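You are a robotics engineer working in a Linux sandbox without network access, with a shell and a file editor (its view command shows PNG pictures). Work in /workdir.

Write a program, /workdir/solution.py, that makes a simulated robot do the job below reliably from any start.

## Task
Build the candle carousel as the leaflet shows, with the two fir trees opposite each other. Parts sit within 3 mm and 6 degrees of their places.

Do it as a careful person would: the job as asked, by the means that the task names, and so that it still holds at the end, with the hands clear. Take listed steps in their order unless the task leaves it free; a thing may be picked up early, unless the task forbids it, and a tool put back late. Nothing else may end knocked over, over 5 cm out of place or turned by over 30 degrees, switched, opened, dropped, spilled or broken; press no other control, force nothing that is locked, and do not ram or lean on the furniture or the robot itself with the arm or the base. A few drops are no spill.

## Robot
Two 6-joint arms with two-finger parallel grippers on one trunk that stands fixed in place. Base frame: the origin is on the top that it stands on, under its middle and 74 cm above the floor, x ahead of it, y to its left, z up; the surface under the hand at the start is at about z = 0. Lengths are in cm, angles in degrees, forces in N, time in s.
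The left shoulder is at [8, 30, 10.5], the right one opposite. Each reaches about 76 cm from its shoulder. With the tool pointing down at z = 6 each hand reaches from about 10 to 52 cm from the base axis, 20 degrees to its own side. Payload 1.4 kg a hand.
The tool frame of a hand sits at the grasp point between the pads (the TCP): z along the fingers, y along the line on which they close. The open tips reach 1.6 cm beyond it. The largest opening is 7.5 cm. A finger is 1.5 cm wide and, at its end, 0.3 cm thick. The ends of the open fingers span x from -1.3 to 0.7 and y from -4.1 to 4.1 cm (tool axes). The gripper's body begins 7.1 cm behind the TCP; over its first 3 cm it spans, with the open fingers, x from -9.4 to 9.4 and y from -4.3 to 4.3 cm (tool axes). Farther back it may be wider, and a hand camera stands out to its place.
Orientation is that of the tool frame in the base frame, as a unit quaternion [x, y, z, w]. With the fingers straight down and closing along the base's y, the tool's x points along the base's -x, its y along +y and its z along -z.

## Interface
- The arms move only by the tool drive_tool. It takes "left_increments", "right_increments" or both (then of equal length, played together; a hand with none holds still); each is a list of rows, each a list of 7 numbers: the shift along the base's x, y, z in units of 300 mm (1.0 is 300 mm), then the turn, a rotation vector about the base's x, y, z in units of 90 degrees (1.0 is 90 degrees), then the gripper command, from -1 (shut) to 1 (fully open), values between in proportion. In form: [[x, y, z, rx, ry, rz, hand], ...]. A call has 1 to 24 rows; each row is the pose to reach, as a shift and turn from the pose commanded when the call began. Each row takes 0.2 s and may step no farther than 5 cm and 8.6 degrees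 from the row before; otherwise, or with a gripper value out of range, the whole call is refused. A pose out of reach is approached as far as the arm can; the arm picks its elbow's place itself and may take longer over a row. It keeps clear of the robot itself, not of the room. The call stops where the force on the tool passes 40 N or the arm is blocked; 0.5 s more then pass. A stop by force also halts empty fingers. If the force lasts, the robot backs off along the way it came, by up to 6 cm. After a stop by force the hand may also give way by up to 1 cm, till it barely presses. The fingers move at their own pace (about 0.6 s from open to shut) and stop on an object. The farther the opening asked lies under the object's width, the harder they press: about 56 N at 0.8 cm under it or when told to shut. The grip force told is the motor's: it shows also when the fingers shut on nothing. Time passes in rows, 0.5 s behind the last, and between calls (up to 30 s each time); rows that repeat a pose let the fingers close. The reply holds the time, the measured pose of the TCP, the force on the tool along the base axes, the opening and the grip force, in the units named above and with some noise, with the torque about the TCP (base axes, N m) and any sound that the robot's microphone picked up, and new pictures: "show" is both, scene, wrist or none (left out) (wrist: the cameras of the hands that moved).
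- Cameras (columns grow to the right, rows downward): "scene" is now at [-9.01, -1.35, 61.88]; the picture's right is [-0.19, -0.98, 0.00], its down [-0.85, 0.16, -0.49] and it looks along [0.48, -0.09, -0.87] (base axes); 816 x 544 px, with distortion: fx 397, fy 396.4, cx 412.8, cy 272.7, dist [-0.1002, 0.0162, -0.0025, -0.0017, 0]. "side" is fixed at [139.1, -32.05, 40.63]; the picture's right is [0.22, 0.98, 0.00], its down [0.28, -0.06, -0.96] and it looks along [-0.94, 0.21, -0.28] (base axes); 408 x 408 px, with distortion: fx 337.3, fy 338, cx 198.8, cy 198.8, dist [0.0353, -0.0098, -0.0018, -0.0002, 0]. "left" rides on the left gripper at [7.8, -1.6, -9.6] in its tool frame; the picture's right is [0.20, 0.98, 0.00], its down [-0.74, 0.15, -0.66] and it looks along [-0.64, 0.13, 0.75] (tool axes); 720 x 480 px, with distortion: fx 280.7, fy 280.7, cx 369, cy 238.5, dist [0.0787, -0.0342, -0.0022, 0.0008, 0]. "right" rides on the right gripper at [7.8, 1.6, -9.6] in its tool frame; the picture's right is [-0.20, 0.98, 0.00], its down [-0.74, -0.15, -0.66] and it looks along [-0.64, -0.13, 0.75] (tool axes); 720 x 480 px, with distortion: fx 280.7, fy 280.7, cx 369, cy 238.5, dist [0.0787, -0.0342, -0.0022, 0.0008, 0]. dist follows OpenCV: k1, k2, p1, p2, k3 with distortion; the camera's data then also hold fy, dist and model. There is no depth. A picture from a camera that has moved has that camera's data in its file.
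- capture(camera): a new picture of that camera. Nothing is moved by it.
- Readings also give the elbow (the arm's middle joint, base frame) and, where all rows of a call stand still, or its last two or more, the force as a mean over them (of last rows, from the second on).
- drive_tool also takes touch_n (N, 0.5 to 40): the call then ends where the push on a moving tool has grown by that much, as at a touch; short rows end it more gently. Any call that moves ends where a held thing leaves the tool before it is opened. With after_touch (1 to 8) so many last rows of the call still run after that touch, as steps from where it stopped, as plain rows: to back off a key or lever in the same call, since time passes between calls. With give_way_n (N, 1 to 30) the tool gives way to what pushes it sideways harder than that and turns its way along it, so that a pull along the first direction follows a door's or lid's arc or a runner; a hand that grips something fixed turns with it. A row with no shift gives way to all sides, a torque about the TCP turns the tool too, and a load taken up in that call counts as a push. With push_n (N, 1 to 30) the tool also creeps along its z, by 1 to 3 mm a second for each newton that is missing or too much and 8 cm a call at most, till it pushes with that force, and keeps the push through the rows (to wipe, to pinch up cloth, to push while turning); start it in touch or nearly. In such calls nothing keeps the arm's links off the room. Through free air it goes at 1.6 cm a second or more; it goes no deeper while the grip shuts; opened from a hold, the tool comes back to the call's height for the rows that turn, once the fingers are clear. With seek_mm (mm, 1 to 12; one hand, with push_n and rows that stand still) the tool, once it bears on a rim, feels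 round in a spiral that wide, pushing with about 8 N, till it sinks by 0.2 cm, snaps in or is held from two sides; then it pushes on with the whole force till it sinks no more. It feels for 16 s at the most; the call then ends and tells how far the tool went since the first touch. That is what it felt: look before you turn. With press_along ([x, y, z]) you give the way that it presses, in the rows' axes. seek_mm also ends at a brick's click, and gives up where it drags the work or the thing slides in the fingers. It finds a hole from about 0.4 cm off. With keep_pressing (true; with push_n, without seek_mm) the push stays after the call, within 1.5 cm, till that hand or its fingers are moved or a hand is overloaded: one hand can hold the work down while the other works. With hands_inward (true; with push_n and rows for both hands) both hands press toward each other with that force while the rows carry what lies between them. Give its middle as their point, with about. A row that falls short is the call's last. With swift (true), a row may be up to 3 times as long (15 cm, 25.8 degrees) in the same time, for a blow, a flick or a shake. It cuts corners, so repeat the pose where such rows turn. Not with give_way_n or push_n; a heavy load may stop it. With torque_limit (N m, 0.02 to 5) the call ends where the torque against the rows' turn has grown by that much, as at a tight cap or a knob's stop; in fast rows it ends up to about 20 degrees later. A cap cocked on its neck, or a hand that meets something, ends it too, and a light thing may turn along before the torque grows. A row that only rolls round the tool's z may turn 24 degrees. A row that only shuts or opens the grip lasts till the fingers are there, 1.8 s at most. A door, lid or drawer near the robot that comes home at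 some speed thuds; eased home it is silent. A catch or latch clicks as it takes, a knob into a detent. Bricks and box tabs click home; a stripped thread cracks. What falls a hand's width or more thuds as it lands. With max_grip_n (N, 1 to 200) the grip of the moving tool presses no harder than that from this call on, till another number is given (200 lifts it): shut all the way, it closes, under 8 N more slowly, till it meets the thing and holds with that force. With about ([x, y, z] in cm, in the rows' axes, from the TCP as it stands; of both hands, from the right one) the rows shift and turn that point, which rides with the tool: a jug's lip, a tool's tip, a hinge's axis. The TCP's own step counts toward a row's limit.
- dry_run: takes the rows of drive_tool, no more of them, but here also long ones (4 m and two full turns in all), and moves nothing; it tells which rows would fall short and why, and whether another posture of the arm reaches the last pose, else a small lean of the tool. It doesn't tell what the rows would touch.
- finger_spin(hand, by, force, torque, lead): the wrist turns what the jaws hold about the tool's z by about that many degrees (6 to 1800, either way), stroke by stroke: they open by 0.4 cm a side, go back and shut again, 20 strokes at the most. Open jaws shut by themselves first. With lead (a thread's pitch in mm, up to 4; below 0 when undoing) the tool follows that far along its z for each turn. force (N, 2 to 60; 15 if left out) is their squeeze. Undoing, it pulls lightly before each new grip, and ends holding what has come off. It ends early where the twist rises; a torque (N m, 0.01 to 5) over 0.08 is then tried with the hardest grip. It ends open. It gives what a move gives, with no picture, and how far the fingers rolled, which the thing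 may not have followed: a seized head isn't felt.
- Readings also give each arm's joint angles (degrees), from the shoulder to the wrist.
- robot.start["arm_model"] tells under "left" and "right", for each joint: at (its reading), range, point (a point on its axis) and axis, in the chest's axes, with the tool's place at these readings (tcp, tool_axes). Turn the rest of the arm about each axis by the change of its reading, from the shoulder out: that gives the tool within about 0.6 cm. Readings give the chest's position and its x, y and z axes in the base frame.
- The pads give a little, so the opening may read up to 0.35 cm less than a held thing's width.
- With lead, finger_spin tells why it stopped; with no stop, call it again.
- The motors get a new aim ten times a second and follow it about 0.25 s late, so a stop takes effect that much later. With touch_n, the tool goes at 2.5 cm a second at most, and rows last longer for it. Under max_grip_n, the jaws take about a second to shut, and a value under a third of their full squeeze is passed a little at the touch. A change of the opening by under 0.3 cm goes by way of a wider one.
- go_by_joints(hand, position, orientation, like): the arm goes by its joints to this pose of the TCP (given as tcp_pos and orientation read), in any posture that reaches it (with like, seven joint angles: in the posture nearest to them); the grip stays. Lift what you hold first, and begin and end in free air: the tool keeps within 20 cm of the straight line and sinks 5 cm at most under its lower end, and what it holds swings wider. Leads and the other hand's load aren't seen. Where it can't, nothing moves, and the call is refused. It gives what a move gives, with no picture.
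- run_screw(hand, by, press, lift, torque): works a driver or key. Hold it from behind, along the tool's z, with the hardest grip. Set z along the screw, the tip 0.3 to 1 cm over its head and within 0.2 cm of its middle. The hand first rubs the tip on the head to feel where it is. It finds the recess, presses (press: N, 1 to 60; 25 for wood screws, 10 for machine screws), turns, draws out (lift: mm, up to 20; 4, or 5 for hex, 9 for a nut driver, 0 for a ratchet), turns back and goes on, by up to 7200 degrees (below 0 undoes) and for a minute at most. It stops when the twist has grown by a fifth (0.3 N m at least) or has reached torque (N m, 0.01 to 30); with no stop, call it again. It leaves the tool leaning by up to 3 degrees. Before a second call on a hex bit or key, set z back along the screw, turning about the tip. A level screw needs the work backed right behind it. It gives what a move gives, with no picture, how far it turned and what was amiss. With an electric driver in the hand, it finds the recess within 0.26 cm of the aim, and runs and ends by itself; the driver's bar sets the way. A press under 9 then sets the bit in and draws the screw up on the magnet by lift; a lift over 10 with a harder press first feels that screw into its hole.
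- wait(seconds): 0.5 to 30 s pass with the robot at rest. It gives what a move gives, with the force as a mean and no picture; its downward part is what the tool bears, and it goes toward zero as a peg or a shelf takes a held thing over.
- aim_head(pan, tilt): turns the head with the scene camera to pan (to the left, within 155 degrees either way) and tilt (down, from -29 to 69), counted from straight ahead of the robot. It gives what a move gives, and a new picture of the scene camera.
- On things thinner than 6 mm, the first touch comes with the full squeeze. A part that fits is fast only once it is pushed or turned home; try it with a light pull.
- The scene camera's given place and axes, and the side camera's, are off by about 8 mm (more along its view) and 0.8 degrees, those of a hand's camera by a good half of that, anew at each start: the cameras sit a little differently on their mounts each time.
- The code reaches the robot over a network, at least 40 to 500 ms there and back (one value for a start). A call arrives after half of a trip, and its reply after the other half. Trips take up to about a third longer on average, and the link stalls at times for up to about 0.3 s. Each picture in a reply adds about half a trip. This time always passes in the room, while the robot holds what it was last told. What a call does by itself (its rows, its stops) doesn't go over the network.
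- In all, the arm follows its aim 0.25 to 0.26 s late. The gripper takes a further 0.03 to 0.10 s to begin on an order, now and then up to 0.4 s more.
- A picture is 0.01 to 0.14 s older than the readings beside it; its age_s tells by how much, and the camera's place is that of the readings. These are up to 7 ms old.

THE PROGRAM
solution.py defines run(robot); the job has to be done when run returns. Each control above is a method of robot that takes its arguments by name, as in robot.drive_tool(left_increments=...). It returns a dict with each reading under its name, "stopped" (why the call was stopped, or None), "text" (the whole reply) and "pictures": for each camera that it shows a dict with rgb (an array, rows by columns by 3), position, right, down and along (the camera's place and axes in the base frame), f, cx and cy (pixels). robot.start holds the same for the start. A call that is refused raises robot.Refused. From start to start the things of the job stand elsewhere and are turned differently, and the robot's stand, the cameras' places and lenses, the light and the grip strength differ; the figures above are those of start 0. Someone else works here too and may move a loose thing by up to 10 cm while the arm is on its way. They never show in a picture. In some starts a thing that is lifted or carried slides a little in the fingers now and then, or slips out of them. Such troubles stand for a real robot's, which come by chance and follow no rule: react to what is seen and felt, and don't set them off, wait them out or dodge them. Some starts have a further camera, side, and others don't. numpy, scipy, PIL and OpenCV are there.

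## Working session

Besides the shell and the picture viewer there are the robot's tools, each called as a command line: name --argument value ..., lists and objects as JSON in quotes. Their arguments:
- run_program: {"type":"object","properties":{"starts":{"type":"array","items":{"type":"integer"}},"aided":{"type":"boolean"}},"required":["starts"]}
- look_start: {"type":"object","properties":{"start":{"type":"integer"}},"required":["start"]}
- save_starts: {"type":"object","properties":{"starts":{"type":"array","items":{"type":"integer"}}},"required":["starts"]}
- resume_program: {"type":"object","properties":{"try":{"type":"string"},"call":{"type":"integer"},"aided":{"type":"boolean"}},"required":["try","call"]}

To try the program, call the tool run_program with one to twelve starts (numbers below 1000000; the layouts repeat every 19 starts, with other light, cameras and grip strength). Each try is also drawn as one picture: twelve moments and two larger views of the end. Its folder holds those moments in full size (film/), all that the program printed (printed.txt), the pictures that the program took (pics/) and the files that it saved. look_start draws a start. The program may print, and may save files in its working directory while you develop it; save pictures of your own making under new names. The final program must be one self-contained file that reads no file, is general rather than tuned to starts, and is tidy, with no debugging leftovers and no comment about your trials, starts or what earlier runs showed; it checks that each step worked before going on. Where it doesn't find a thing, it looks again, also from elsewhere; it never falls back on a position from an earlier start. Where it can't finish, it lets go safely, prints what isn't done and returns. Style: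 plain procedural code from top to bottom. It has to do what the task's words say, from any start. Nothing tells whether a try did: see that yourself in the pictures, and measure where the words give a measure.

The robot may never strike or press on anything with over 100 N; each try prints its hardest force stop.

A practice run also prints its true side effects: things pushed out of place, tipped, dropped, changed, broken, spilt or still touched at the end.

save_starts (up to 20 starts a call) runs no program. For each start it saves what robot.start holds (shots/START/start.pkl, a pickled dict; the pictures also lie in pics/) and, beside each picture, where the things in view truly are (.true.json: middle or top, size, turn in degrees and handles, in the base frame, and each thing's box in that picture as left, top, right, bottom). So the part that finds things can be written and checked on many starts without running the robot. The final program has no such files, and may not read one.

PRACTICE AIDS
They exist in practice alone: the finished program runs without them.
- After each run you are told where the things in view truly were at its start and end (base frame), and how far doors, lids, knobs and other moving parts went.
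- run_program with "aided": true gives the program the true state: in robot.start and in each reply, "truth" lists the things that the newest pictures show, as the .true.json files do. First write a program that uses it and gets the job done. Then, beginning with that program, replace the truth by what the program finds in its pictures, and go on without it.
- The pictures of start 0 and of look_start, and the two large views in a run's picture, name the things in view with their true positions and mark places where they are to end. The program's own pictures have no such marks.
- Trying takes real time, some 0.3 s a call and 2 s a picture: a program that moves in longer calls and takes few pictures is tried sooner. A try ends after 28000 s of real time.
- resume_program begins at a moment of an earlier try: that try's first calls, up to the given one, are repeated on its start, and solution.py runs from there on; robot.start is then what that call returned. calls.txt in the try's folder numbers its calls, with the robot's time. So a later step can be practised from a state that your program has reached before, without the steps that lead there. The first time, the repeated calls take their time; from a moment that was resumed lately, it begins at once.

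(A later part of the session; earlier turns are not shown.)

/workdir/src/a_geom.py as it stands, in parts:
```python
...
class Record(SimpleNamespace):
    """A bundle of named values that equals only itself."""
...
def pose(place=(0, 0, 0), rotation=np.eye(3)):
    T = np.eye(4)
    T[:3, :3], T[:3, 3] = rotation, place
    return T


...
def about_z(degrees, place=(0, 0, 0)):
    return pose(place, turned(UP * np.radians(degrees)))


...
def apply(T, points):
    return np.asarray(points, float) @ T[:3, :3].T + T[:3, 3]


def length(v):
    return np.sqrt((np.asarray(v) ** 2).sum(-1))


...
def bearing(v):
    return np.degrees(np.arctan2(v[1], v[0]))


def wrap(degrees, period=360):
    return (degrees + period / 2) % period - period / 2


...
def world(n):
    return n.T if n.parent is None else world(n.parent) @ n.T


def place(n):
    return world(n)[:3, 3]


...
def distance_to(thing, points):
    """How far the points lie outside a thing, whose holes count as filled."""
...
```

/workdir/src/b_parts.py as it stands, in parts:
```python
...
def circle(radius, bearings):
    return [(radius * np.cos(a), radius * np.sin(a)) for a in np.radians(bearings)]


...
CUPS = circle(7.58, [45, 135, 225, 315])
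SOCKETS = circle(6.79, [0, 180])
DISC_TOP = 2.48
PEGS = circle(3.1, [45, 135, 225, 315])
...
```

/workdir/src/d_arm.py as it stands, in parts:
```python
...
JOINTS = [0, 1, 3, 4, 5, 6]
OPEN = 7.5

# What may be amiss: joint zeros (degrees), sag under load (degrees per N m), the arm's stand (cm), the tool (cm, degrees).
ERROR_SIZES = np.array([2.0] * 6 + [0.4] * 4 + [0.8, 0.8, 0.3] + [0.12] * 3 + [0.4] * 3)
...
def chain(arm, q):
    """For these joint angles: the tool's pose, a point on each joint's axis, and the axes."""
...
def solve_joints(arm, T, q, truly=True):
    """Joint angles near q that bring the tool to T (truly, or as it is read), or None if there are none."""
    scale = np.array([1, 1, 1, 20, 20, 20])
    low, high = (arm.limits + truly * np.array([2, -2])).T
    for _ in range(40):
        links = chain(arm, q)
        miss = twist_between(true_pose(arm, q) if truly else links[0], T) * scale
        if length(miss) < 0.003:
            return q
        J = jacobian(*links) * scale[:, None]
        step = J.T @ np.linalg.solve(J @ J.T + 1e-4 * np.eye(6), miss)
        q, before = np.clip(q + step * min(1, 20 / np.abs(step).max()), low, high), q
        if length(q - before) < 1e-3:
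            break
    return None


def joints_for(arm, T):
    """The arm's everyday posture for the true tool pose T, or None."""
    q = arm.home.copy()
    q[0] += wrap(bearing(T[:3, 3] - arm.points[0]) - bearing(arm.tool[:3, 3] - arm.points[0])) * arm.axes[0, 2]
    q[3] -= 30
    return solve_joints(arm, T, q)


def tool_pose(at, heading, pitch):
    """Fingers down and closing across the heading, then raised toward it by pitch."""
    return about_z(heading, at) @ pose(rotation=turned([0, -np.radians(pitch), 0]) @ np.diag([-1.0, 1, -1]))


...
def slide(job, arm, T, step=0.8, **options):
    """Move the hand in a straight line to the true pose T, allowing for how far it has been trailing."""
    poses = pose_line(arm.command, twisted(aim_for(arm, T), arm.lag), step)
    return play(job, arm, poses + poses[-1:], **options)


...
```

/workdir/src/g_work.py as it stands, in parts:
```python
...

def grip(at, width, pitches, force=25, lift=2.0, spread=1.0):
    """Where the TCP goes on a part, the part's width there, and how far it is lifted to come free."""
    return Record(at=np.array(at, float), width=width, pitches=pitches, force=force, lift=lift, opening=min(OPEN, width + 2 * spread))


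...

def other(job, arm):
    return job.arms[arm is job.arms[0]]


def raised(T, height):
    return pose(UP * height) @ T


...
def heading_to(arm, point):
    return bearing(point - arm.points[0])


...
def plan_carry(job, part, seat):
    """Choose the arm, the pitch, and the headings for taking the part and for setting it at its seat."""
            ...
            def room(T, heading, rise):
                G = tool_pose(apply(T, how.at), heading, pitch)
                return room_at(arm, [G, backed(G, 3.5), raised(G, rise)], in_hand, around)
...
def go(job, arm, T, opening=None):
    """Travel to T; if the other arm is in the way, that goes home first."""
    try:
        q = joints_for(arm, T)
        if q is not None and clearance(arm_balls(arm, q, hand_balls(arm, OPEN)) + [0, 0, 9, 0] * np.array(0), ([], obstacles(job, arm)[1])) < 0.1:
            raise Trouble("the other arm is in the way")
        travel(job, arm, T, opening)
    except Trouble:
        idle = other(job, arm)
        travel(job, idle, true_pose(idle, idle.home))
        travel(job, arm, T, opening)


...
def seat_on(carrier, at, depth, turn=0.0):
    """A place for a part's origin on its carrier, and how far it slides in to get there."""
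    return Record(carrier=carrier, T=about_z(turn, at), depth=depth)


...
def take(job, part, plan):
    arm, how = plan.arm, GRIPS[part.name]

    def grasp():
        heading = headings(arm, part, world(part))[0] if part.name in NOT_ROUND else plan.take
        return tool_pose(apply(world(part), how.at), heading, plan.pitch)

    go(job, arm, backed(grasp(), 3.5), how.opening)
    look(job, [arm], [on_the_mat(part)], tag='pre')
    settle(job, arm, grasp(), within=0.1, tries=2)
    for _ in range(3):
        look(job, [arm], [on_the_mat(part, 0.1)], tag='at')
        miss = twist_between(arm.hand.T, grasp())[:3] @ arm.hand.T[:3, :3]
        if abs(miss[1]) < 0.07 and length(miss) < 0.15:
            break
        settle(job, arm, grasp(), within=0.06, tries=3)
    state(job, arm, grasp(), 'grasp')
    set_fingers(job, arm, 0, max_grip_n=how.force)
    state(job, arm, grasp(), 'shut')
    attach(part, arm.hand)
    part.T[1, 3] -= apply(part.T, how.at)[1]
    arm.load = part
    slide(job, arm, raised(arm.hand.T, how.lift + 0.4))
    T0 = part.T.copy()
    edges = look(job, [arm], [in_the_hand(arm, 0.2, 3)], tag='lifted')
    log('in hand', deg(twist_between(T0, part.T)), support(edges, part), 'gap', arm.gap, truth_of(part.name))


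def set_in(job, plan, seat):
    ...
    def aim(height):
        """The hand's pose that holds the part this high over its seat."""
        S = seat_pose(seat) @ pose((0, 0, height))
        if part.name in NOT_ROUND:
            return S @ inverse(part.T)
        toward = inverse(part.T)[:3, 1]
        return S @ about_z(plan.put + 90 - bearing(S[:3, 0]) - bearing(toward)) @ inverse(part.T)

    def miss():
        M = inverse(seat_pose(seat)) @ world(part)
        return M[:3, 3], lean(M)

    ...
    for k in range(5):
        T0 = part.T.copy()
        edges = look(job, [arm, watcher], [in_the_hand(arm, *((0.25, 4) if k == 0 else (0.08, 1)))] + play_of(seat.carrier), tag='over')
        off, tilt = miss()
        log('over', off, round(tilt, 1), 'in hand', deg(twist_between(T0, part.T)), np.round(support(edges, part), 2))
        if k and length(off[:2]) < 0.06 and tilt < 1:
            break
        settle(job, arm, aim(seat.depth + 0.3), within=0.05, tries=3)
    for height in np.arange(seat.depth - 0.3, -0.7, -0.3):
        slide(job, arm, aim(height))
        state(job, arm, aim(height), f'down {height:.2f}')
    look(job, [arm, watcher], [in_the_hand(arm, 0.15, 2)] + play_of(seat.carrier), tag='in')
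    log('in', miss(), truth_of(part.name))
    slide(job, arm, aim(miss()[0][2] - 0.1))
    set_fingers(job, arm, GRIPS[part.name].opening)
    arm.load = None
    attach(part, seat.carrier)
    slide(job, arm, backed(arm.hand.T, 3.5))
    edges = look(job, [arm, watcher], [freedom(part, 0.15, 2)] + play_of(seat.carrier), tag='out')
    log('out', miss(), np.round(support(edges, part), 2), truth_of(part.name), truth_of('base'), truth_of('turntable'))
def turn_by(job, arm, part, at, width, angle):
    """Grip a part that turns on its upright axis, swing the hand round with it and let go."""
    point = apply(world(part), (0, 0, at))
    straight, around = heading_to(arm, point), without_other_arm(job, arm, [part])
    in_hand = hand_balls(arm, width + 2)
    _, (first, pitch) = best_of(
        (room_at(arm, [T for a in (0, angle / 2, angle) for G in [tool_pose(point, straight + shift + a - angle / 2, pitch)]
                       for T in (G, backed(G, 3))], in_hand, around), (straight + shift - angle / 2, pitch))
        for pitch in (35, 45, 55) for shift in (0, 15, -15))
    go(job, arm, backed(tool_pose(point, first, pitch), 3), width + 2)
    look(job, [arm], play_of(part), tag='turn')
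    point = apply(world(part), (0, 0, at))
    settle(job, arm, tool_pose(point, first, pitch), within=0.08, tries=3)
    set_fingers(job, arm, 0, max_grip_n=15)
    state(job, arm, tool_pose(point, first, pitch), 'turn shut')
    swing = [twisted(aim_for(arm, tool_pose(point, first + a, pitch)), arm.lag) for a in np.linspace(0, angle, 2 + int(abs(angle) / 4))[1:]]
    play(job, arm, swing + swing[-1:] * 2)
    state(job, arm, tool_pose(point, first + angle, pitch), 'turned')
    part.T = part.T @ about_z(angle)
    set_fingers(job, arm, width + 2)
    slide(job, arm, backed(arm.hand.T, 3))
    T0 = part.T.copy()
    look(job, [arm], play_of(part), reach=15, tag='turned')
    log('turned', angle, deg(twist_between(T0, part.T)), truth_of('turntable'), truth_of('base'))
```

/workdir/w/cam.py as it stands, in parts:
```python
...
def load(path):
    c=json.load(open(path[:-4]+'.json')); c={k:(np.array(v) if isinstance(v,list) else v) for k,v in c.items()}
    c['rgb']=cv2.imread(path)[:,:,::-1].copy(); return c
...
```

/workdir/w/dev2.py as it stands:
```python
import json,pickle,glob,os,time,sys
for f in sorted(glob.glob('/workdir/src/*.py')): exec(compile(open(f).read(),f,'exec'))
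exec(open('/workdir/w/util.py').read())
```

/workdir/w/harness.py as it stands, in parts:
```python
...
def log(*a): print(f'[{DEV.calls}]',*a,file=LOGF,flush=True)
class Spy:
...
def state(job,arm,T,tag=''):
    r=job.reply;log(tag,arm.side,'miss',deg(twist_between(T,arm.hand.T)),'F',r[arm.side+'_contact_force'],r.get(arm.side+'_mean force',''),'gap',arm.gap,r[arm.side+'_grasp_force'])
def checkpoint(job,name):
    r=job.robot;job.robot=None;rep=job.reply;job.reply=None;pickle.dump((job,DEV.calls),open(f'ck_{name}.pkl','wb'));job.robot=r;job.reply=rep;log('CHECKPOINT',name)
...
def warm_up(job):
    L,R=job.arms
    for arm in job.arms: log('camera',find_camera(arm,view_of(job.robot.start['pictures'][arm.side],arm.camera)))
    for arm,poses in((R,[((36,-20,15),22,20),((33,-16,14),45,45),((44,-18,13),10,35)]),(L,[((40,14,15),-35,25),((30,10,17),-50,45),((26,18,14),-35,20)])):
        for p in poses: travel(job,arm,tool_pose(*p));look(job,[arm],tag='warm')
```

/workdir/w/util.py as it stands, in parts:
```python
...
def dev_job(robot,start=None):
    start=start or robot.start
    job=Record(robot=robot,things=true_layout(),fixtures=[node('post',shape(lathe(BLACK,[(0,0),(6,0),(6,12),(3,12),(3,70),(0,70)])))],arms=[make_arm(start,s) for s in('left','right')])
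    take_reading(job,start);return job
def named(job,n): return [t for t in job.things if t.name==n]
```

View /workdir/w/a.png

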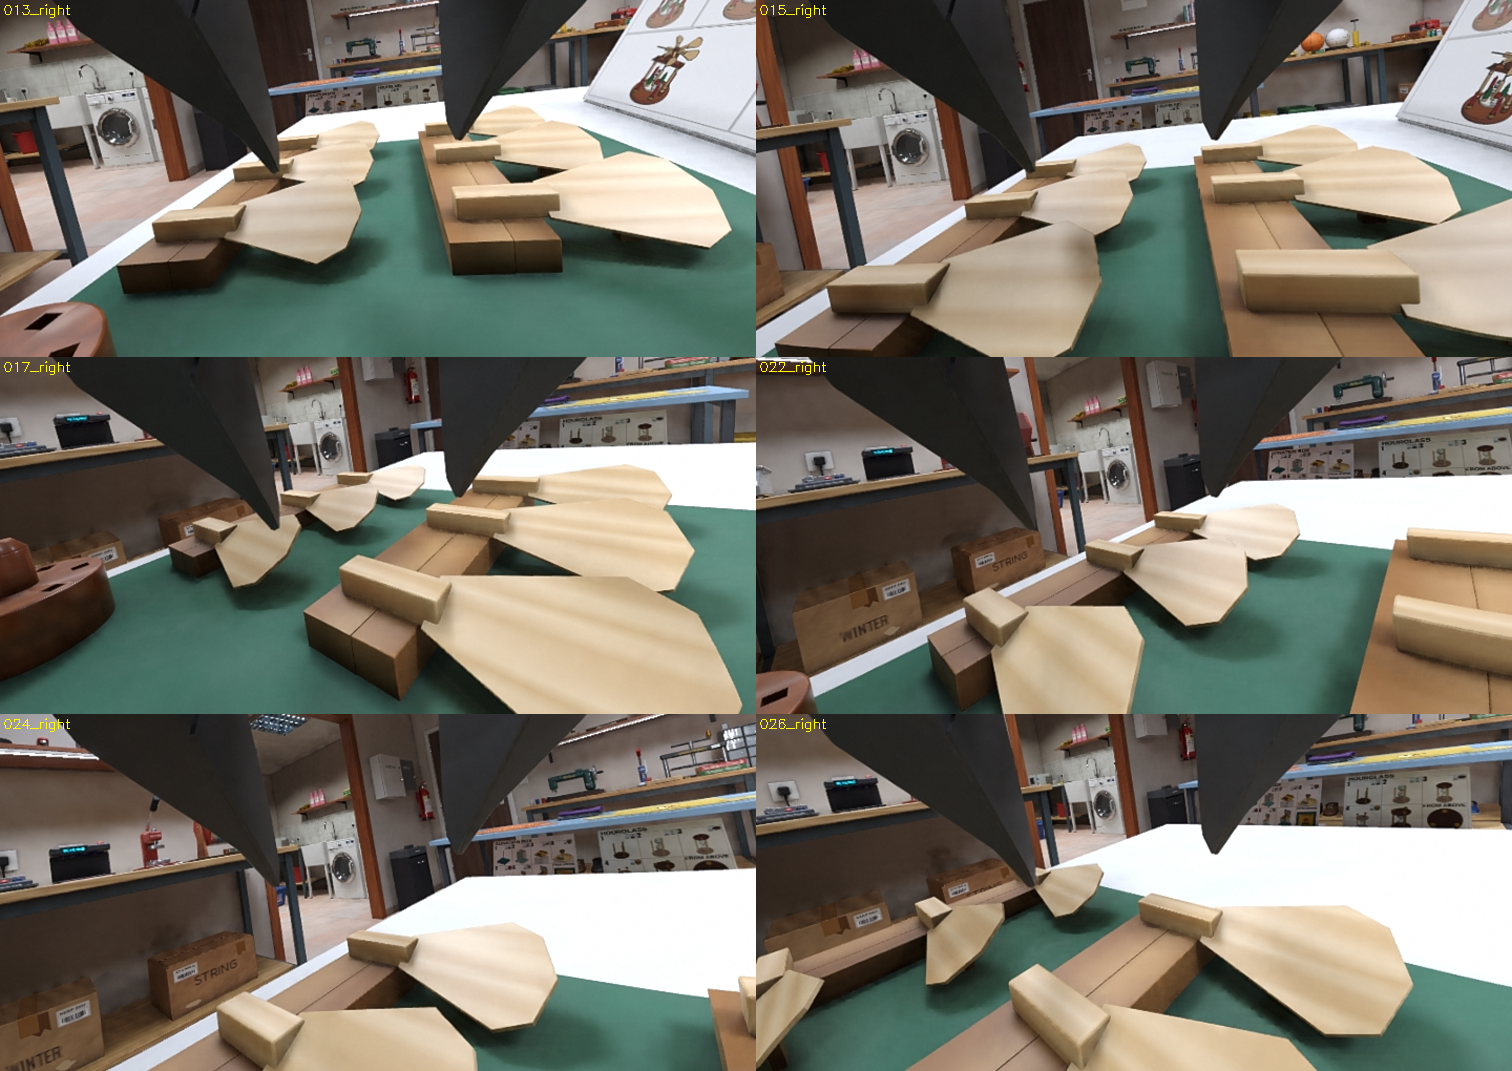

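```bash
cd /workdir/w && export OMP_NUM_THREADS=1; python3 - <<'E'
s=open('/workdir/src/d_arm.py').read()
s=s.replace('''    low, high = (arm.limits + truly * np.array([2, -2])).T
''','''    low, high = (arm.limits + truly * np.array([2, -2])).T
    low[2] = STRAIGHT_ELBOW if truly else low[2]
''').replace("OPEN = 7.5\n","OPEN = 7.5\nSTRAIGHT_ELBOW = 18\n")
open('/workdir/src/d_arm.py','w').write(s)
E
cat > t16.py <<'E'
exec(open('dev2.py').read())
s=pickle.load(open('../shots/1/start.pkl','rb'));job=dev_job(None,s);L,R=job.arms
V=named(job,'vane');v=V[2];W=world(v);rack=named(job,'rack')
for q3 in (10,14,18,22,26,30): q=R.home.copy();q[2]=q3;P=chain(R,q)[1];print(q3,round(length(P[3]-P[1]),2),end='; ')
print()
cube=apply(R.camera.T,[(x,y,z) for x in np.linspace(-1.1,1.1,4) for y in np.linspace(-1.1,1.1,4) for z in np.linspace(-2.2,0,4)])
def ev(gx,h,p,sp,tipz):
    T=tool_pose((0,0,0),h,p)@about_z(sp);T[:3,3]=apply(W,(gx,0,tipz))-T[:3,:3]@[.3,0,1.4]
    q=joints_for(R,T)
    if q is None or joints_for(R,raised(T,1.3)) is None: return None
    c=apply(T,cube);cl=min(c[:,2].min()-.7,distance_to(rack[1],c).min())
    y=W[:3,:3].T@T[:3,1];y=y*np.sign(y[1])
    return np.degrees(np.arccos(y[1])),cl,np.degrees(np.arcsin(y[0])),np.degrees(np.arcsin(y[2])),q
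for gx,tipz in((2.6,1.5),(7.89,1.0)):
  res=[]
  for h in range(5,56,5):
    for sp in range(-50,51,10):
        for p in range(35,75):
            r=ev(gx,h,p,sp,tipz)
            if r: res.append((h,p,sp)+r);break
  for r in sorted([r for r in res if r[4]>.15],key=lambda r:r[3])[:12]: print(gx,'h,p,spin',r[:3],'mis %.0f clear %.2f yaw %.0f tilt %.0f'%r[3:7],r[7].round())
E
python3 t16.py
```

```text
10 51.59; 14 51.62; 18 51.59; 22 51.49; 26 51.33; 30 51.1; 
2.6 h,p,spin (25, 50, -20) mis 17 clear 0.51 yaw 7 tilt 15 [  2.  70.  28.  35.  73. -35.]
2.6 h,p,spin (20, 50, -20) mis 19 clear 0.51 yaw 11 tilt 15 [  3.  67.  32.  32.  77. -31.]
2.6 h,p,spin (20, 51, -10) mis 20 clear 0.27 yaw 18 tilt 8 [  3.  68.  32.  31.  77. -21.]
2.6 h,p,spin (20, 48, -30) mis 22 clear 1.12 yaw 4 tilt 22 [  4.  70.  27.  36.  78. -41.]
2.6 h,p,spin (15, 49, -20) mis 22 clear 0.78 yaw 16 tilt 15 [  4.  69.  29.  34.  82. -27.]
2.6 h,p,spin (25, 49, -30) mis 22 clear 0.89 yaw -1 tilt 22 [  3.  68.  30.  35.  74. -45.]
2.6 h,p,spin (30, 50, -30) mis 23 clear 0.65 yaw -5 tilt 23 [  2.  68.  31.  35.  69. -49.]
2.6 h,p,spin (15, 48, -30) mis 23 clear 1.12 yaw 8 tilt 22 [  5.  69.  29.  35.  83. -37.]
2.6 h,p,spin (15, 50, -10) mis 25 clear 0.54 yaw 23 tilt 8 [  4.  68.  30.  32.  81. -17.]
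2.6 h,p,spin (35, 51, -30) mis 25 clear 0.40 yaw -9 tilt 23 [  1.  70.  28.  37.  64. -53.]
2.6 h,p,spin (10, 48, -30) mis 26 clear 1.12 yaw 13 tilt 22 [  6.  69.  28.  35.  87. -33.]
2.6 h,p,spin (10, 49, -20) mis 26 clear 0.78 yaw 21 tilt 15 [  5.  69.  29.  33.  86. -23.]
7.89 h,p,spin (45, 53, 0) mis 0 clear 0.63 yaw 0 tilt -0 [ -6.  68.  32.  41.  51. -37.]
7.89 h,p,spin (40, 49, 0) mis 5 clear 1.70 yaw 5 tilt -0 [ -5.  68.  28.  44.  58. -33.]
7.89 h,p,spin (40, 48, -10) mis 8 clear 1.93 yaw -2 tilt 7 [ -4.  66.  33.  43.  59. -43.]
7.89 h,p,spin (35, 45, -10) mis 8 clear 2.63 yaw 3 tilt 7 [ -3.  67.  29.  45.  64. -39.]
7.89 h,p,spin (35, 47, 0) mis 10 clear 2.16 yaw 10 tilt -0 [ -4.  67.  31.  42.  63. -29.]
7.89 h,p,spin (45, 50, -10) mis 10 clear 1.42 yaw -6 tilt 8 [ -5.  69.  28.  46.  54. -48.]
7.89 h,p,spin (45, 55, 10) mis 10 clear 0.35 yaw 6 tilt -8 [ -7.  69.  32.  39.  50. -27.]
7.89 h,p,spin (30, 44, -10) mis 10 clear 2.78 yaw 8 tilt 7 [ -2.  65.  33.  43.  68. -34.]
7.89 h,p,spin (30, 42, -20) mis 13 clear 3.14 yaw -0 tilt 13 [ -1.  66.  30.  46.  70. -44.]
7.89 h,p,spin (50, 54, -10) mis 14 clear 0.34 yaw -11 tilt 8 [ -7.  69.  28.  45.  47. -52.]
7.89 h,p,spin (40, 51, 10) mis 14 clear 1.42 yaw 11 tilt -8 [ -6.  68.  30.  41.  56. -23.]
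7.89 h,p,spin (25, 41, -20) mis 14 clear 2.86 yaw 5 tilt 13 [ -0.  66.  30.  46.  74. -40.]
```

```bash
cd /workdir && python3 - <<'E'
s=open('src/g_work.py').read()
a=s.index("def grip(at");b=s.index("def other(")
s=s[:a]+'''# The point of the pads that is put on a part's grip point.
PAD = np.array([0.2, 0, 0.9])


def grip(at, width, pitches, force=25, lift=2.0, spread=0.8):
    """Where a part is gripped, its width there, the hand's pitches, and how far it is lifted to come free."""
    return Record(at=np.array(at, float), width=width, pitches=pitches, force=force, lift=lift, opening=width + 2 * spread)


GRIPS = dict(
    turntable=grip((0, 0, 7.5), 1.5, (55, 60), force=35, lift=3.0),
    tree=grip((0, 0, 1.45), 2.44, (48, 43, 53), spread=0.6),
    snowman=grip((0, 0, 1.45), 2.38, (48, 43, 53), spread=0.6),
    toadstool=grip((0, 0, 1.45), 2.5, (48, 43, 53), spread=0.6),
    candle=grip((0, 0, 3.8), 1.4, (35, 25, 45)),
    pillar=grip((0, 0, 7.5), 1.5, (30, 40, 50)),
    crossbar=grip((0, 0, 1.0), 2.4, (45, 50), force=35, spread=0.7),
    hub=grip((0, 0, 3.55), 1.58, (35, 45), force=35),
    vane=grip((1.8, 0, 1.95), 1.16, (30, 35, 40, 45, 50), spread=0.6, lift=1.5),
)
NOT_ROUND = ("crossbar", "vane")


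def grip_pose(point, heading, pitch, spin=0.0):
    return tool_pose(point, heading, pitch) @ about_z(spin) @ pose(-PAD)


'''+s[b:]
s=s.replace("G = tool_pose(apply(T, how.at), heading, pitch)","G = grip_pose(apply(T, how.at), heading, pitch)")
s=s.replace('''        return tool_pose(apply(world(part), how.at), heading, plan.pitch)
''','''        return grip_pose(apply(world(part), getattr(plan,'at',how.at)), heading + getattr(plan,'skew',0), plan.pitch, getattr(plan,'spin',0))
''')
s=s.replace("    part.T[1, 3] -= apply(part.T, how.at)[1]\n","    part.T[1, 3] -= apply(part.T, getattr(plan,'at',how.at))[1]\n")
s=s.replace('''    for height in np.arange(seat.depth - 0.3, -0.7, -0.3):
        slide(job, arm, aim(height))
        state(job, arm, aim(height), f'down {height:.2f}')
''','''    for height in np.arange(seat.depth - 0.4, -2.5, -0.4):
        slide(job, arm, aim(height))
        state(job, arm, aim(height), f'down {height:.2f}')
        if miss()[0][2] - height > 0.75: break
''')
s=s.replace("tool_pose(point,","grip_pose(point,")
s=s.replace(" + [0, 0, 9, 0] * np.array(0)","")
open('src/g_work.py','w').write(s)
E
cat > w/x2.py <<'E'
def carry(job,part,seat,**kw):
    plan=plan_carry(job,part,seat);plan.__dict__.update(kw);log('PLAN',part.name,plan.arm.side,plan.pitch,round(plan.take),round(plan.put),np.round(plan.room,2))
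    take(job,part,plan);set_in(job,plan,seat)
def run(robot):
    st=int(os.getcwd().split('start')[-1])
    robot=Spy(robot);job=dev_job(robot);L,R=job.arms;warm_up(job)
    tt,=named(job,'turntable');base,=named(job,'base');hub,=named(job,'hub')
    if st in(1,2): carry(job,tt,seat_on(base,(0,0,2.41),1.68));checkpoint(job,'tt')
    if st==1:
        figs=[named(job,'toadstool')[0],named(job,'tree')[1],named(job,'snowman')[0],named(job,'tree')[0]]
        near=heading_to(L,place(base))+180
        k0=int(np.argmin([abs(wrap(bearing(world(tt)[:2,:2]@p)-near)) for p in PEGS]))
        for k,f in enumerate(figs):
            p=PEGS[(k0+k)%4];a=wrap(near-bearing(world(tt)[:2,:2]@p))
            if abs(a)>25: turn_by(job,L,tt,15,.62,a)
            carry(job,f,seat_on(tt,(*p,DISC_TOP),.72));checkpoint(job,f'f{k}')
    if st==2:
        for c,k in zip(named(job,'pillar'),(1,0)): carry(job,c,seat_on(base,(*SOCKETS[k],2.55),1.2));checkpoint(job,f'p{k}')
        carry(job,named(job,'crossbar')[0],seat_on(base,(0,0,15.25),4.26));checkpoint(job,'x')
        carry(job,hub,seat_on(tt,(0,0,15.6),1.5));checkpoint(job,'h')
    if st==3:
        for c,k in zip(named(job,'candle')[::-1],(2,1,3,0)): carry(job,c,seat_on(base,(*CUPS[k],2.5),1.3));checkpoint(job,f'c{k}')
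    if st==5:
        V=named(job,'vane');hs=lambda k:seat_on(hub,(*circle(2.25,[60*k])[0],1.6),.94,60*k)
        carry(job,V[3],hs(2),arm=R,pitch=35);checkpoint(job,'v0')
        carry(job,V[4],hs(1),arm=R,pitch=40);checkpoint(job,'v1')
E
./mk w/x2.py
```

```text
(no output)
```

run_program --starts '[1,2,3,5]' --aided true

```text
start 1: the program crashed; ended at 22 s after 12 calls; force stops 0; side effects: none; picture: runs/009_start1/film.png
truly, at the start (base frame, cm): carousel base middle [41.0, -9.9, 2.8], turned 135.0 degrees; carousel turntable middle [23.3, -2.8, 9.3], turned 135.0 degrees; wooden fir tree middle [35.4, 7.1, 3.5], turned 135.0 degrees; wooden snowman middle [27.6, 14.8, 3.4], turned 135.0 degrees; wooden fir tree middle [31.5, 11.0, 3.5], turned 135.0 degrees; wooden toadstool middle [23.7, 18.7, 2.8], turned 135.0 degrees; red candle middle [40.7, 12.4, 4.2], turned 135.0 degrees; red candle middle [36.8, 16.3, 4.2], turned 135.0 degrees; red candle middle [32.9, 20.2, 4.2], turned 135.0 degrees; red candle middle [29.0, 24.0, 4.2], turned 135.0 degrees; carousel pillar middle [15.6, 2.8, 7.9], turned 135.0 degrees; carousel pillar middle [11.3, 7.1, 7.9], turned 135.0 degrees; carousel crossbar middle [24.4, 8.8, 1.3], turned 135.0 degrees; carousel hub middle [59.0, -7.4, 3.2], turned 135.0 degrees; carousel vane middle [72.5, -25.8, 2.5], turned -135.0 degrees; carousel vane middle [67.5, -20.9, 2.5], turned -135.0 degrees
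truly, at the end (base frame, cm): carousel base middle [41.0, -9.9, 2.8], turned 135.0 degrees; carousel turntable middle [23.3, -2.8, 9.3], turned 135.0 degrees; wooden fir tree middle [35.4, 7.1, 3.5], turned 135.0 degrees; wooden snowman middle [27.6, 14.8, 3.4], turned 135.0 degrees; wooden fir tree middle [31.5, 11.0, 3.5], turned 135.0 degrees; wooden toadstool middle [23.7, 18.7, 2.8], turned 135.0 degrees; red candle middle [40.7, 12.4, 4.2], turned 135.0 degrees; red candle middle [36.8, 16.3, 4.2], turned 135.0 degrees; red candle middle [32.9, 20.2, 4.2], turned 135.0 degrees; red candle middle [29.0, 24.0, 4.2], turned 135.0 degrees; carousel pillar middle [15.6, 2.8, 7.9], turned 135.0 degrees; carousel pillar middle [11.3, 7.1, 7.9], turned 135.0 degrees; carousel crossbar middle [24.4, 8.8, 1.3], turned 135.0 degrees; carousel hub middle [59.0, -7.4, 3.2], turned 135.0 degrees; carousel vane middle [72.5, -25.8, 2.5], turned -135.0 degrees; carousel vane middle [67.5, -20.9, 2.5], turned -135.0 degrees
Traceback (most recent call last):
  File "solution.py", line 1207, in run
    if st in(1,2): carry(job,tt,seat_on(base,(0,0,2.41),1.68));checkpoint(job,'tt')
                   ~~~~~^^^^^^^^^^^^^^^^^^^^^^^^^^^^^^^^^^^^^^
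  File "solution.py", line 1201, in carry
    plan=plan_carry(job,part,seat);plan.__dict__.update(kw);log('PLAN',part.name,plan.arm.side,plan.pitch,round(plan.take),round(plan.put),np.round(plan.room,2))
  File "solution.py", line 982, in plan_carry
    take = best_of((room(W, heading, how.lift), heading) for heading in headings(arm, part, W))
  File "solution.py", line 968, in best_of
    options = list(options)
  File "solution.py", line 982, in <genexpr>
    take = best_of((room(W, heading, how.lift), heading) for heading in headings(arm, part, W))
                    ~~~~^^^^^^^^^^^^^^^^^^^^^^
  File "solution.py", line 980, in room
    G = grip_pose(apply(T, how.at), heading, pitch)
  File "solution.py", line 924, in grip_pose
    return grip_pose(point, heading, pitch) @ about_z(spin) @ pose(-PAD)
           ~~~~~~~~~^^^^^^^^^^^^^^^^^^^^^^^
  File "solution.py", line 924, in grip_pose
    return grip_pose(point, heading, pitch) @ about_z(spin) @ pose(-PAD)
           ~~~~~~~~~^^^^^^^^^^^^^^^^^^^^^^^
  File "solution.py", line 924, in grip_pose
    return grip_pose(point, heading, pitch) @ about_z(spin) @ pose(-PAD)
           ~~~~~~~~~^^^^^^^^^^^^^^^^^^^^^^^
RecursionError: maximum recursion depth exceeded

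start 2: the program crashed; ended at 24 s after 12 calls; force stops 0; side effects: none; picture: runs/009_start2/film.png
truly, at the start (base frame, cm): carousel base middle [41.0, -9.9, 2.8], turned 135.0 degrees; carousel turntable middle [23.3, -2.8, 9.3], turned 135.0 degrees; wooden fir tree middle [35.4, 7.1, 3.5], turned 135.0 degrees; wooden snowman middle [27.6, 14.8, 3.4], turned 135.0 degrees; wooden fir tree middle [31.5, 11.0, 3.5], turned 135.0 degrees; wooden toadstool middle [23.7, 18.7, 2.8], turned 135.0 degrees; red candle middle [40.7, 12.4, 4.2], turned 135.0 degrees; red candle middle [36.8, 16.3, 4.2], turned 135.0 degrees; red candle middle [32.9, 20.2, 4.2], turned 135.0 degrees; red candle middle [29.0, 24.0, 4.2], turned 135.0 degrees; carousel pillar middle [15.6, 2.8, 7.9], turned 135.0 degrees; carousel pillar middle [11.3, 7.1, 7.9], turned 135.0 degrees; carousel crossbar middle [24.4, 8.8, 1.3], turned 135.0 degrees; carousel hub middle [59.0, -7.4, 3.2], turned 135.0 degrees; carousel vane middle [72.5, -25.8, 2.5], turned -135.0 degrees; carousel vane middle [67.5, -20.9, 2.5], turned -135.0 degrees
truly, at the end (base frame, cm): carousel base middle [41.0, -9.9, 2.8], turned 135.0 degrees; carousel turntable middle [23.3, -2.8, 9.3], turned 135.0 degrees; wooden fir tree middle [35.4, 7.1, 3.5], turned 135.0 degrees; wooden snowman middle [27.6, 14.8, 3.4], turned 135.0 degrees; wooden fir tree middle [31.5, 11.0, 3.5], turned 135.0 degrees; wooden toadstool middle [23.7, 18.7, 2.8], turned 135.0 degrees; red candle middle [40.7, 12.4, 4.2], turned 135.0 degrees; red candle middle [36.8, 16.3, 4.2], turned 135.0 degrees; red candle middle [32.9, 20.2, 4.2], turned 135.0 degrees; red candle middle [29.0, 24.0, 4.2], turned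 135.0 degrees; carousel pillar middle [15.6, 2.8, 7.9], turned 135.0 degrees; carousel pillar middle [11.3, 7.1, 7.9], turned 135.0 degrees; carousel crossbar middle [24.4, 8.8, 1.3], turned 135.0 degrees; carousel hub middle [59.0, -7.4, 3.2], turned 135.0 degrees; carousel vane middle [72.5, -25.8, 2.5], turned -135.0 degrees; carousel vane middle [67.5, -20.9, 2.5], turned -135.0 degrees
Traceback (most recent call last):
  File "solution.py", line 1207, in run
    if st in(1,2): carry(job,tt,seat_on(base,(0,0,2.41),1.68));checkpoint(job,'tt')
                   ~~~~~^^^^^^^^^^^^^^^^^^^^^^^^^^^^^^^^^^^^^^
  File "solution.py", line 1201, in carry
    plan=plan_carry(job,part,seat);plan.__dict__.update(kw);log('PLAN',part.name,plan.arm.side,plan.pitch,round(plan.take),round(plan.put),np.round(plan.room,2))
  File "solution.py", line 982, in plan_carry
    take = best_of((room(W, heading, how.lift), heading) for heading in headings(arm, part, W))
  File "solution.py", line 968, in best_of
    options = list(options)
  File "solution.py", line 982, in <genexpr>
    take = best_of((room(W, heading, how.lift), heading) for heading in headings(arm, part, W))
                    ~~~~^^^^^^^^^^^^^^^^^^^^^^
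  File "solution.py", line 980, in room
    G = grip_pose(apply(T, how.at), heading, pitch)
  File "solution.py", line 924, in grip_pose
    return grip_pose(point, heading, pitch) @ about_z(spin) @ pose(-PAD)
           ~~~~~~~~~^^^^^^^^^^^^^^^^^^^^^^^
  File "solution.py", line 924, in grip_pose
    return grip_pose(point, heading, pitch) @ about_z(spin) @ pose(-PAD)
           ~~~~~~~~~^^^^^^^^^^^^^^^^^^^^^^^
  File "solution.py", line 924, in grip_pose
    return grip_pose(point, heading, pitch) @ about_z(spin) @ pose(-PAD)
           ~~~~~~~~~^^^^^^^^^^^^^^^^^^^^^^^
RecursionError: maximum recursion depth exceeded

start 3: the program crashed; ended at 21 s after 12 calls; force stops 0; side effects: none; picture: runs/009_start3/film.png
truly, at the start (base frame, cm): carousel base middle [41.0, -9.9, 2.8], turned 135.0 degrees; carousel turntable middle [23.3, -2.8, 9.3], turned 135.0 degrees; wooden fir tree middle [35.4, 7.1, 3.5], turned 135.0 degrees; wooden snowman middle [27.6, 14.8, 3.4], turned 135.0 degrees; wooden fir tree middle [31.5, 11.0, 3.5], turned 135.0 degrees; wooden toadstool middle [23.7, 18.7, 2.8], turned 135.0 degrees; red candle middle [40.7, 12.4, 4.2], turned 135.0 degrees; red candle middle [36.8, 16.3, 4.2], turned 135.0 degrees; red candle middle [32.9, 20.2, 4.2], turned 135.0 degrees; red candle middle [29.0, 24.0, 4.2], turned 135.0 degrees; carousel pillar middle [15.6, 2.8, 7.9], turned 135.0 degrees; carousel pillar middle [11.3, 7.1, 7.9], turned 135.0 degrees; carousel crossbar middle [24.4, 8.8, 1.3], turned 135.0 degrees; carousel hub middle [59.0, -7.4, 3.2], turned 135.0 degrees; carousel vane middle [72.5, -25.8, 2.5], turned -135.0 degrees; carousel vane middle [67.5, -20.9, 2.5], turned -135.0 degrees
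truly, at the end (base frame, cm): carousel base middle [41.0, -9.9, 2.8], turned 135.0 degrees; carousel turntable middle [23.3, -2.8, 9.3], turned 135.0 degrees; wooden fir tree middle [35.4, 7.1, 3.5], turned 135.0 degrees; wooden snowman middle [27.6, 14.8, 3.4], turned 135.0 degrees; wooden fir tree middle [31.5, 11.0, 3.5], turned 135.0 degrees; wooden toadstool middle [23.7, 18.7, 2.8], turned 135.0 degrees; red candle middle [40.7, 12.4, 4.2], turned 135.0 degrees; red candle middle [36.8, 16.3, 4.2], turned 135.0 degrees; red candle middle [32.9, 20.2, 4.2], turned 135.0 degrees; red candle middle [29.0, 24.0, 4.2], turned 135.0 degrees; carousel pillar middle [15.6, 2.8, 7.9], turned 135.0 degrees; carousel pillar middle [11.3, 7.1, 7.9], turned 135.0 degrees; carousel crossbar middle [24.4, 8.8, 1.3], turned 135.0 degrees; carousel hub middle [59.0, -7.4, 3.2], turned 135.0 degrees; carousel vane middle [72.5, -25.8, 2.5], turned -135.0 degrees; carousel vane middle [67.5, -20.9, 2.5], turned -135.0 degrees
Traceback (most recent call last):
  File "solution.py", line 1221, in run
    for c,k in zip(named(job,'candle')[::-1],(2,1,3,0)): carry(job,c,seat_on(base,(*CUPS[k],2.5),1.3));checkpoint(job,f'c{k}')
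                                                         ~~~~~^^^^^^^^^^^^^^^^^^^^^^^^^^^^^^^^^^^^^^^^
  File "solution.py", line 1201, in carry
    plan=plan_carry(job,part,seat);plan.__dict__.update(kw);log('PLAN',part.name,plan.arm.side,plan.pitch,round(plan.take),round(plan.put),np.round(plan.room,2))
  File "solution.py", line 982, in plan_carry
    take = best_of((room(W, heading, how.lift), heading) for heading in headings(arm, part, W))
  File "solution.py", line 968, in best_of
    options = list(options)
  File "solution.py", line 982, in <genexpr>
    take = best_of((room(W, heading, how.lift), heading) for heading in headings(arm, part, W))
                    ~~~~^^^^^^^^^^^^^^^^^^^^^^
  File "solution.py", line 980, in room
    G = grip_pose(apply(T, how.at), heading, pitch)
  File "solution.py", line 924, in grip_pose
    return grip_pose(point, heading, pitch) @ about_z(spin) @ pose(-PAD)
           ~~~~~~~~~^^^^^^^^^^^^^^^^^^^^^^^
  File "solution.py", line 924, in grip_pose
    return grip_pose(point, heading, pitch) @ about_z(spin) @ pose(-PAD)
           ~~~~~~~~~^^^^^^^^^^^^^^^^^^^^^^^
  File "solution.py", line 924, in grip_pose
    return grip_pose(point, heading, pitch) @ about_z(spin) @ pose(-PAD)
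           ~~~~~~~~~^^^^^^^^^^^^^^^^^^^^^^^
RecursionError: maximum recursion depth exceeded

start 5: the program crashed; ended at 23 s after 12 calls; force stops 0; side effects: none; picture: runs/009_start5/film.png
truly, at the start (base frame, cm): carousel base middle [41.0, -9.9, 2.8], turned 135.0 degrees; carousel turntable middle [23.3, -2.8, 9.3], turned 135.0 degrees; wooden fir tree middle [35.4, 7.1, 3.5], turned 135.0 degrees; wooden snowman middle [27.6, 14.8, 3.4], turned 135.0 degrees; wooden fir tree middle [31.5, 11.0, 3.5], turned 135.0 degrees; wooden toadstool middle [23.7, 18.7, 2.8], turned 135.0 degrees; red candle middle [40.7, 12.4, 4.2], turned 135.0 degrees; red candle middle [36.8, 16.3, 4.2], turned 135.0 degrees; red candle middle [32.9, 20.2, 4.2], turned 135.0 degrees; red candle middle [29.0, 24.0, 4.2], turned 135.0 degrees; carousel pillar middle [15.6, 2.8, 7.9], turned 135.0 degrees; carousel pillar middle [11.3, 7.1, 7.9], turned 135.0 degrees; carousel crossbar middle [24.4, 8.8, 1.3], turned 135.0 degrees; carousel hub middle [59.0, -7.4, 3.2], turned 135.0 degrees; carousel vane middle [72.5, -25.8, 2.5], turned -135.0 degrees; carousel vane middle [67.5, -20.9, 2.5], turned -135.0 degrees
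truly, at the end (base frame, cm): carousel base middle [41.0, -9.9, 2.8], turned 135.0 degrees; carousel turntable middle [23.3, -2.8, 9.3], turned 135.0 degrees; wooden fir tree middle [35.4, 7.1, 3.5], turned 135.0 degrees; wooden snowman middle [27.6, 14.8, 3.4], turned 135.0 degrees; wooden fir tree middle [31.5, 11.0, 3.5], turned 135.0 degrees; wooden toadstool middle [23.7, 18.7, 2.8], turned 135.0 degrees; red candle middle [40.7, 12.4, 4.2], turned 135.0 degrees; red candle middle [36.8, 16.3, 4.2], turned 135.0 degrees; red candle middle [32.9, 20.2, 4.2], turned 135.0 degrees; red candle middle [29.0, 24.0, 4.2], turned 135.0 degrees; carousel pillar middle [15.6, 2.8, 7.9], turned 135.0 degrees; carousel pillar middle [11.3, 7.1, 7.9], turned 135.0 degrees; carousel crossbar middle [24.4, 8.8, 1.3], turned 135.0 degrees; carousel hub middle [59.0, -7.4, 3.2], turned 135.0 degrees; carousel vane middle [72.5, -25.8, 2.5], turned -135.0 degrees; carousel vane middle [67.5, -20.9, 2.5], turned -135.0 degrees
Traceback (most recent call last):
  File "solution.py", line 1224, in run
    carry(job,V[3],hs(2),arm=R,pitch=35);checkpoint(job,'v0')
    ~~~~~^^^^^^^^^^^^^^^^^^^^^^^^^^^^^^^
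  File "solution.py", line 1201, in carry
    plan=plan_carry(job,part,seat);plan.__dict__.update(kw);log('PLAN',part.name,plan.arm.side,plan.pitch,round(plan.take),round(plan.put),np.round(plan.room,2))
  File "solution.py", line 982, in plan_carry
    take = best_of((room(W, heading, how.lift), heading) for heading in headings(arm, part, W))
  File "solution.py", line 968, in best_of
    options = list(options)
  File "solution.py", line 982, in <genexpr>
    take = best_of((room(W, heading, how.lift), heading) for heading in headings(arm, part, W))
                    ~~~~^^^^^^^^^^^^^^^^^^^^^^
  File "solution.py", line 980, in room
    G = grip_pose(apply(T, how.at), heading, pitch)
  File "solution.py", line 924, in grip_pose
    return grip_pose(point, heading, pitch) @ about_z(spin) @ pose(-PAD)
           ~~~~~~~~~^^^^^^^^^^^^^^^^^^^^^^^
  File "solution.py", line 924, in grip_pose
    return grip_pose(point, heading, pitch) @ about_z(spin) @ pose(-PAD)
           ~~~~~~~~~^^^^^^^^^^^^^^^^^^^^^^^
  File "solution.py", line 924, in grip_pose
    return grip_pose(point, heading, pitch) @ about_z(spin) @ pose(-PAD)
           ~~~~~~~~~^^^^^^^^^^^^^^^^^^^^^^^
RecursionError: maximum recursion depth exceeded
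```

```bash
cd /workdir; grep -v "look " runs/009_start1/log.txt | cut -c1-260 | tail -n +3
```

```text
(no output)
```

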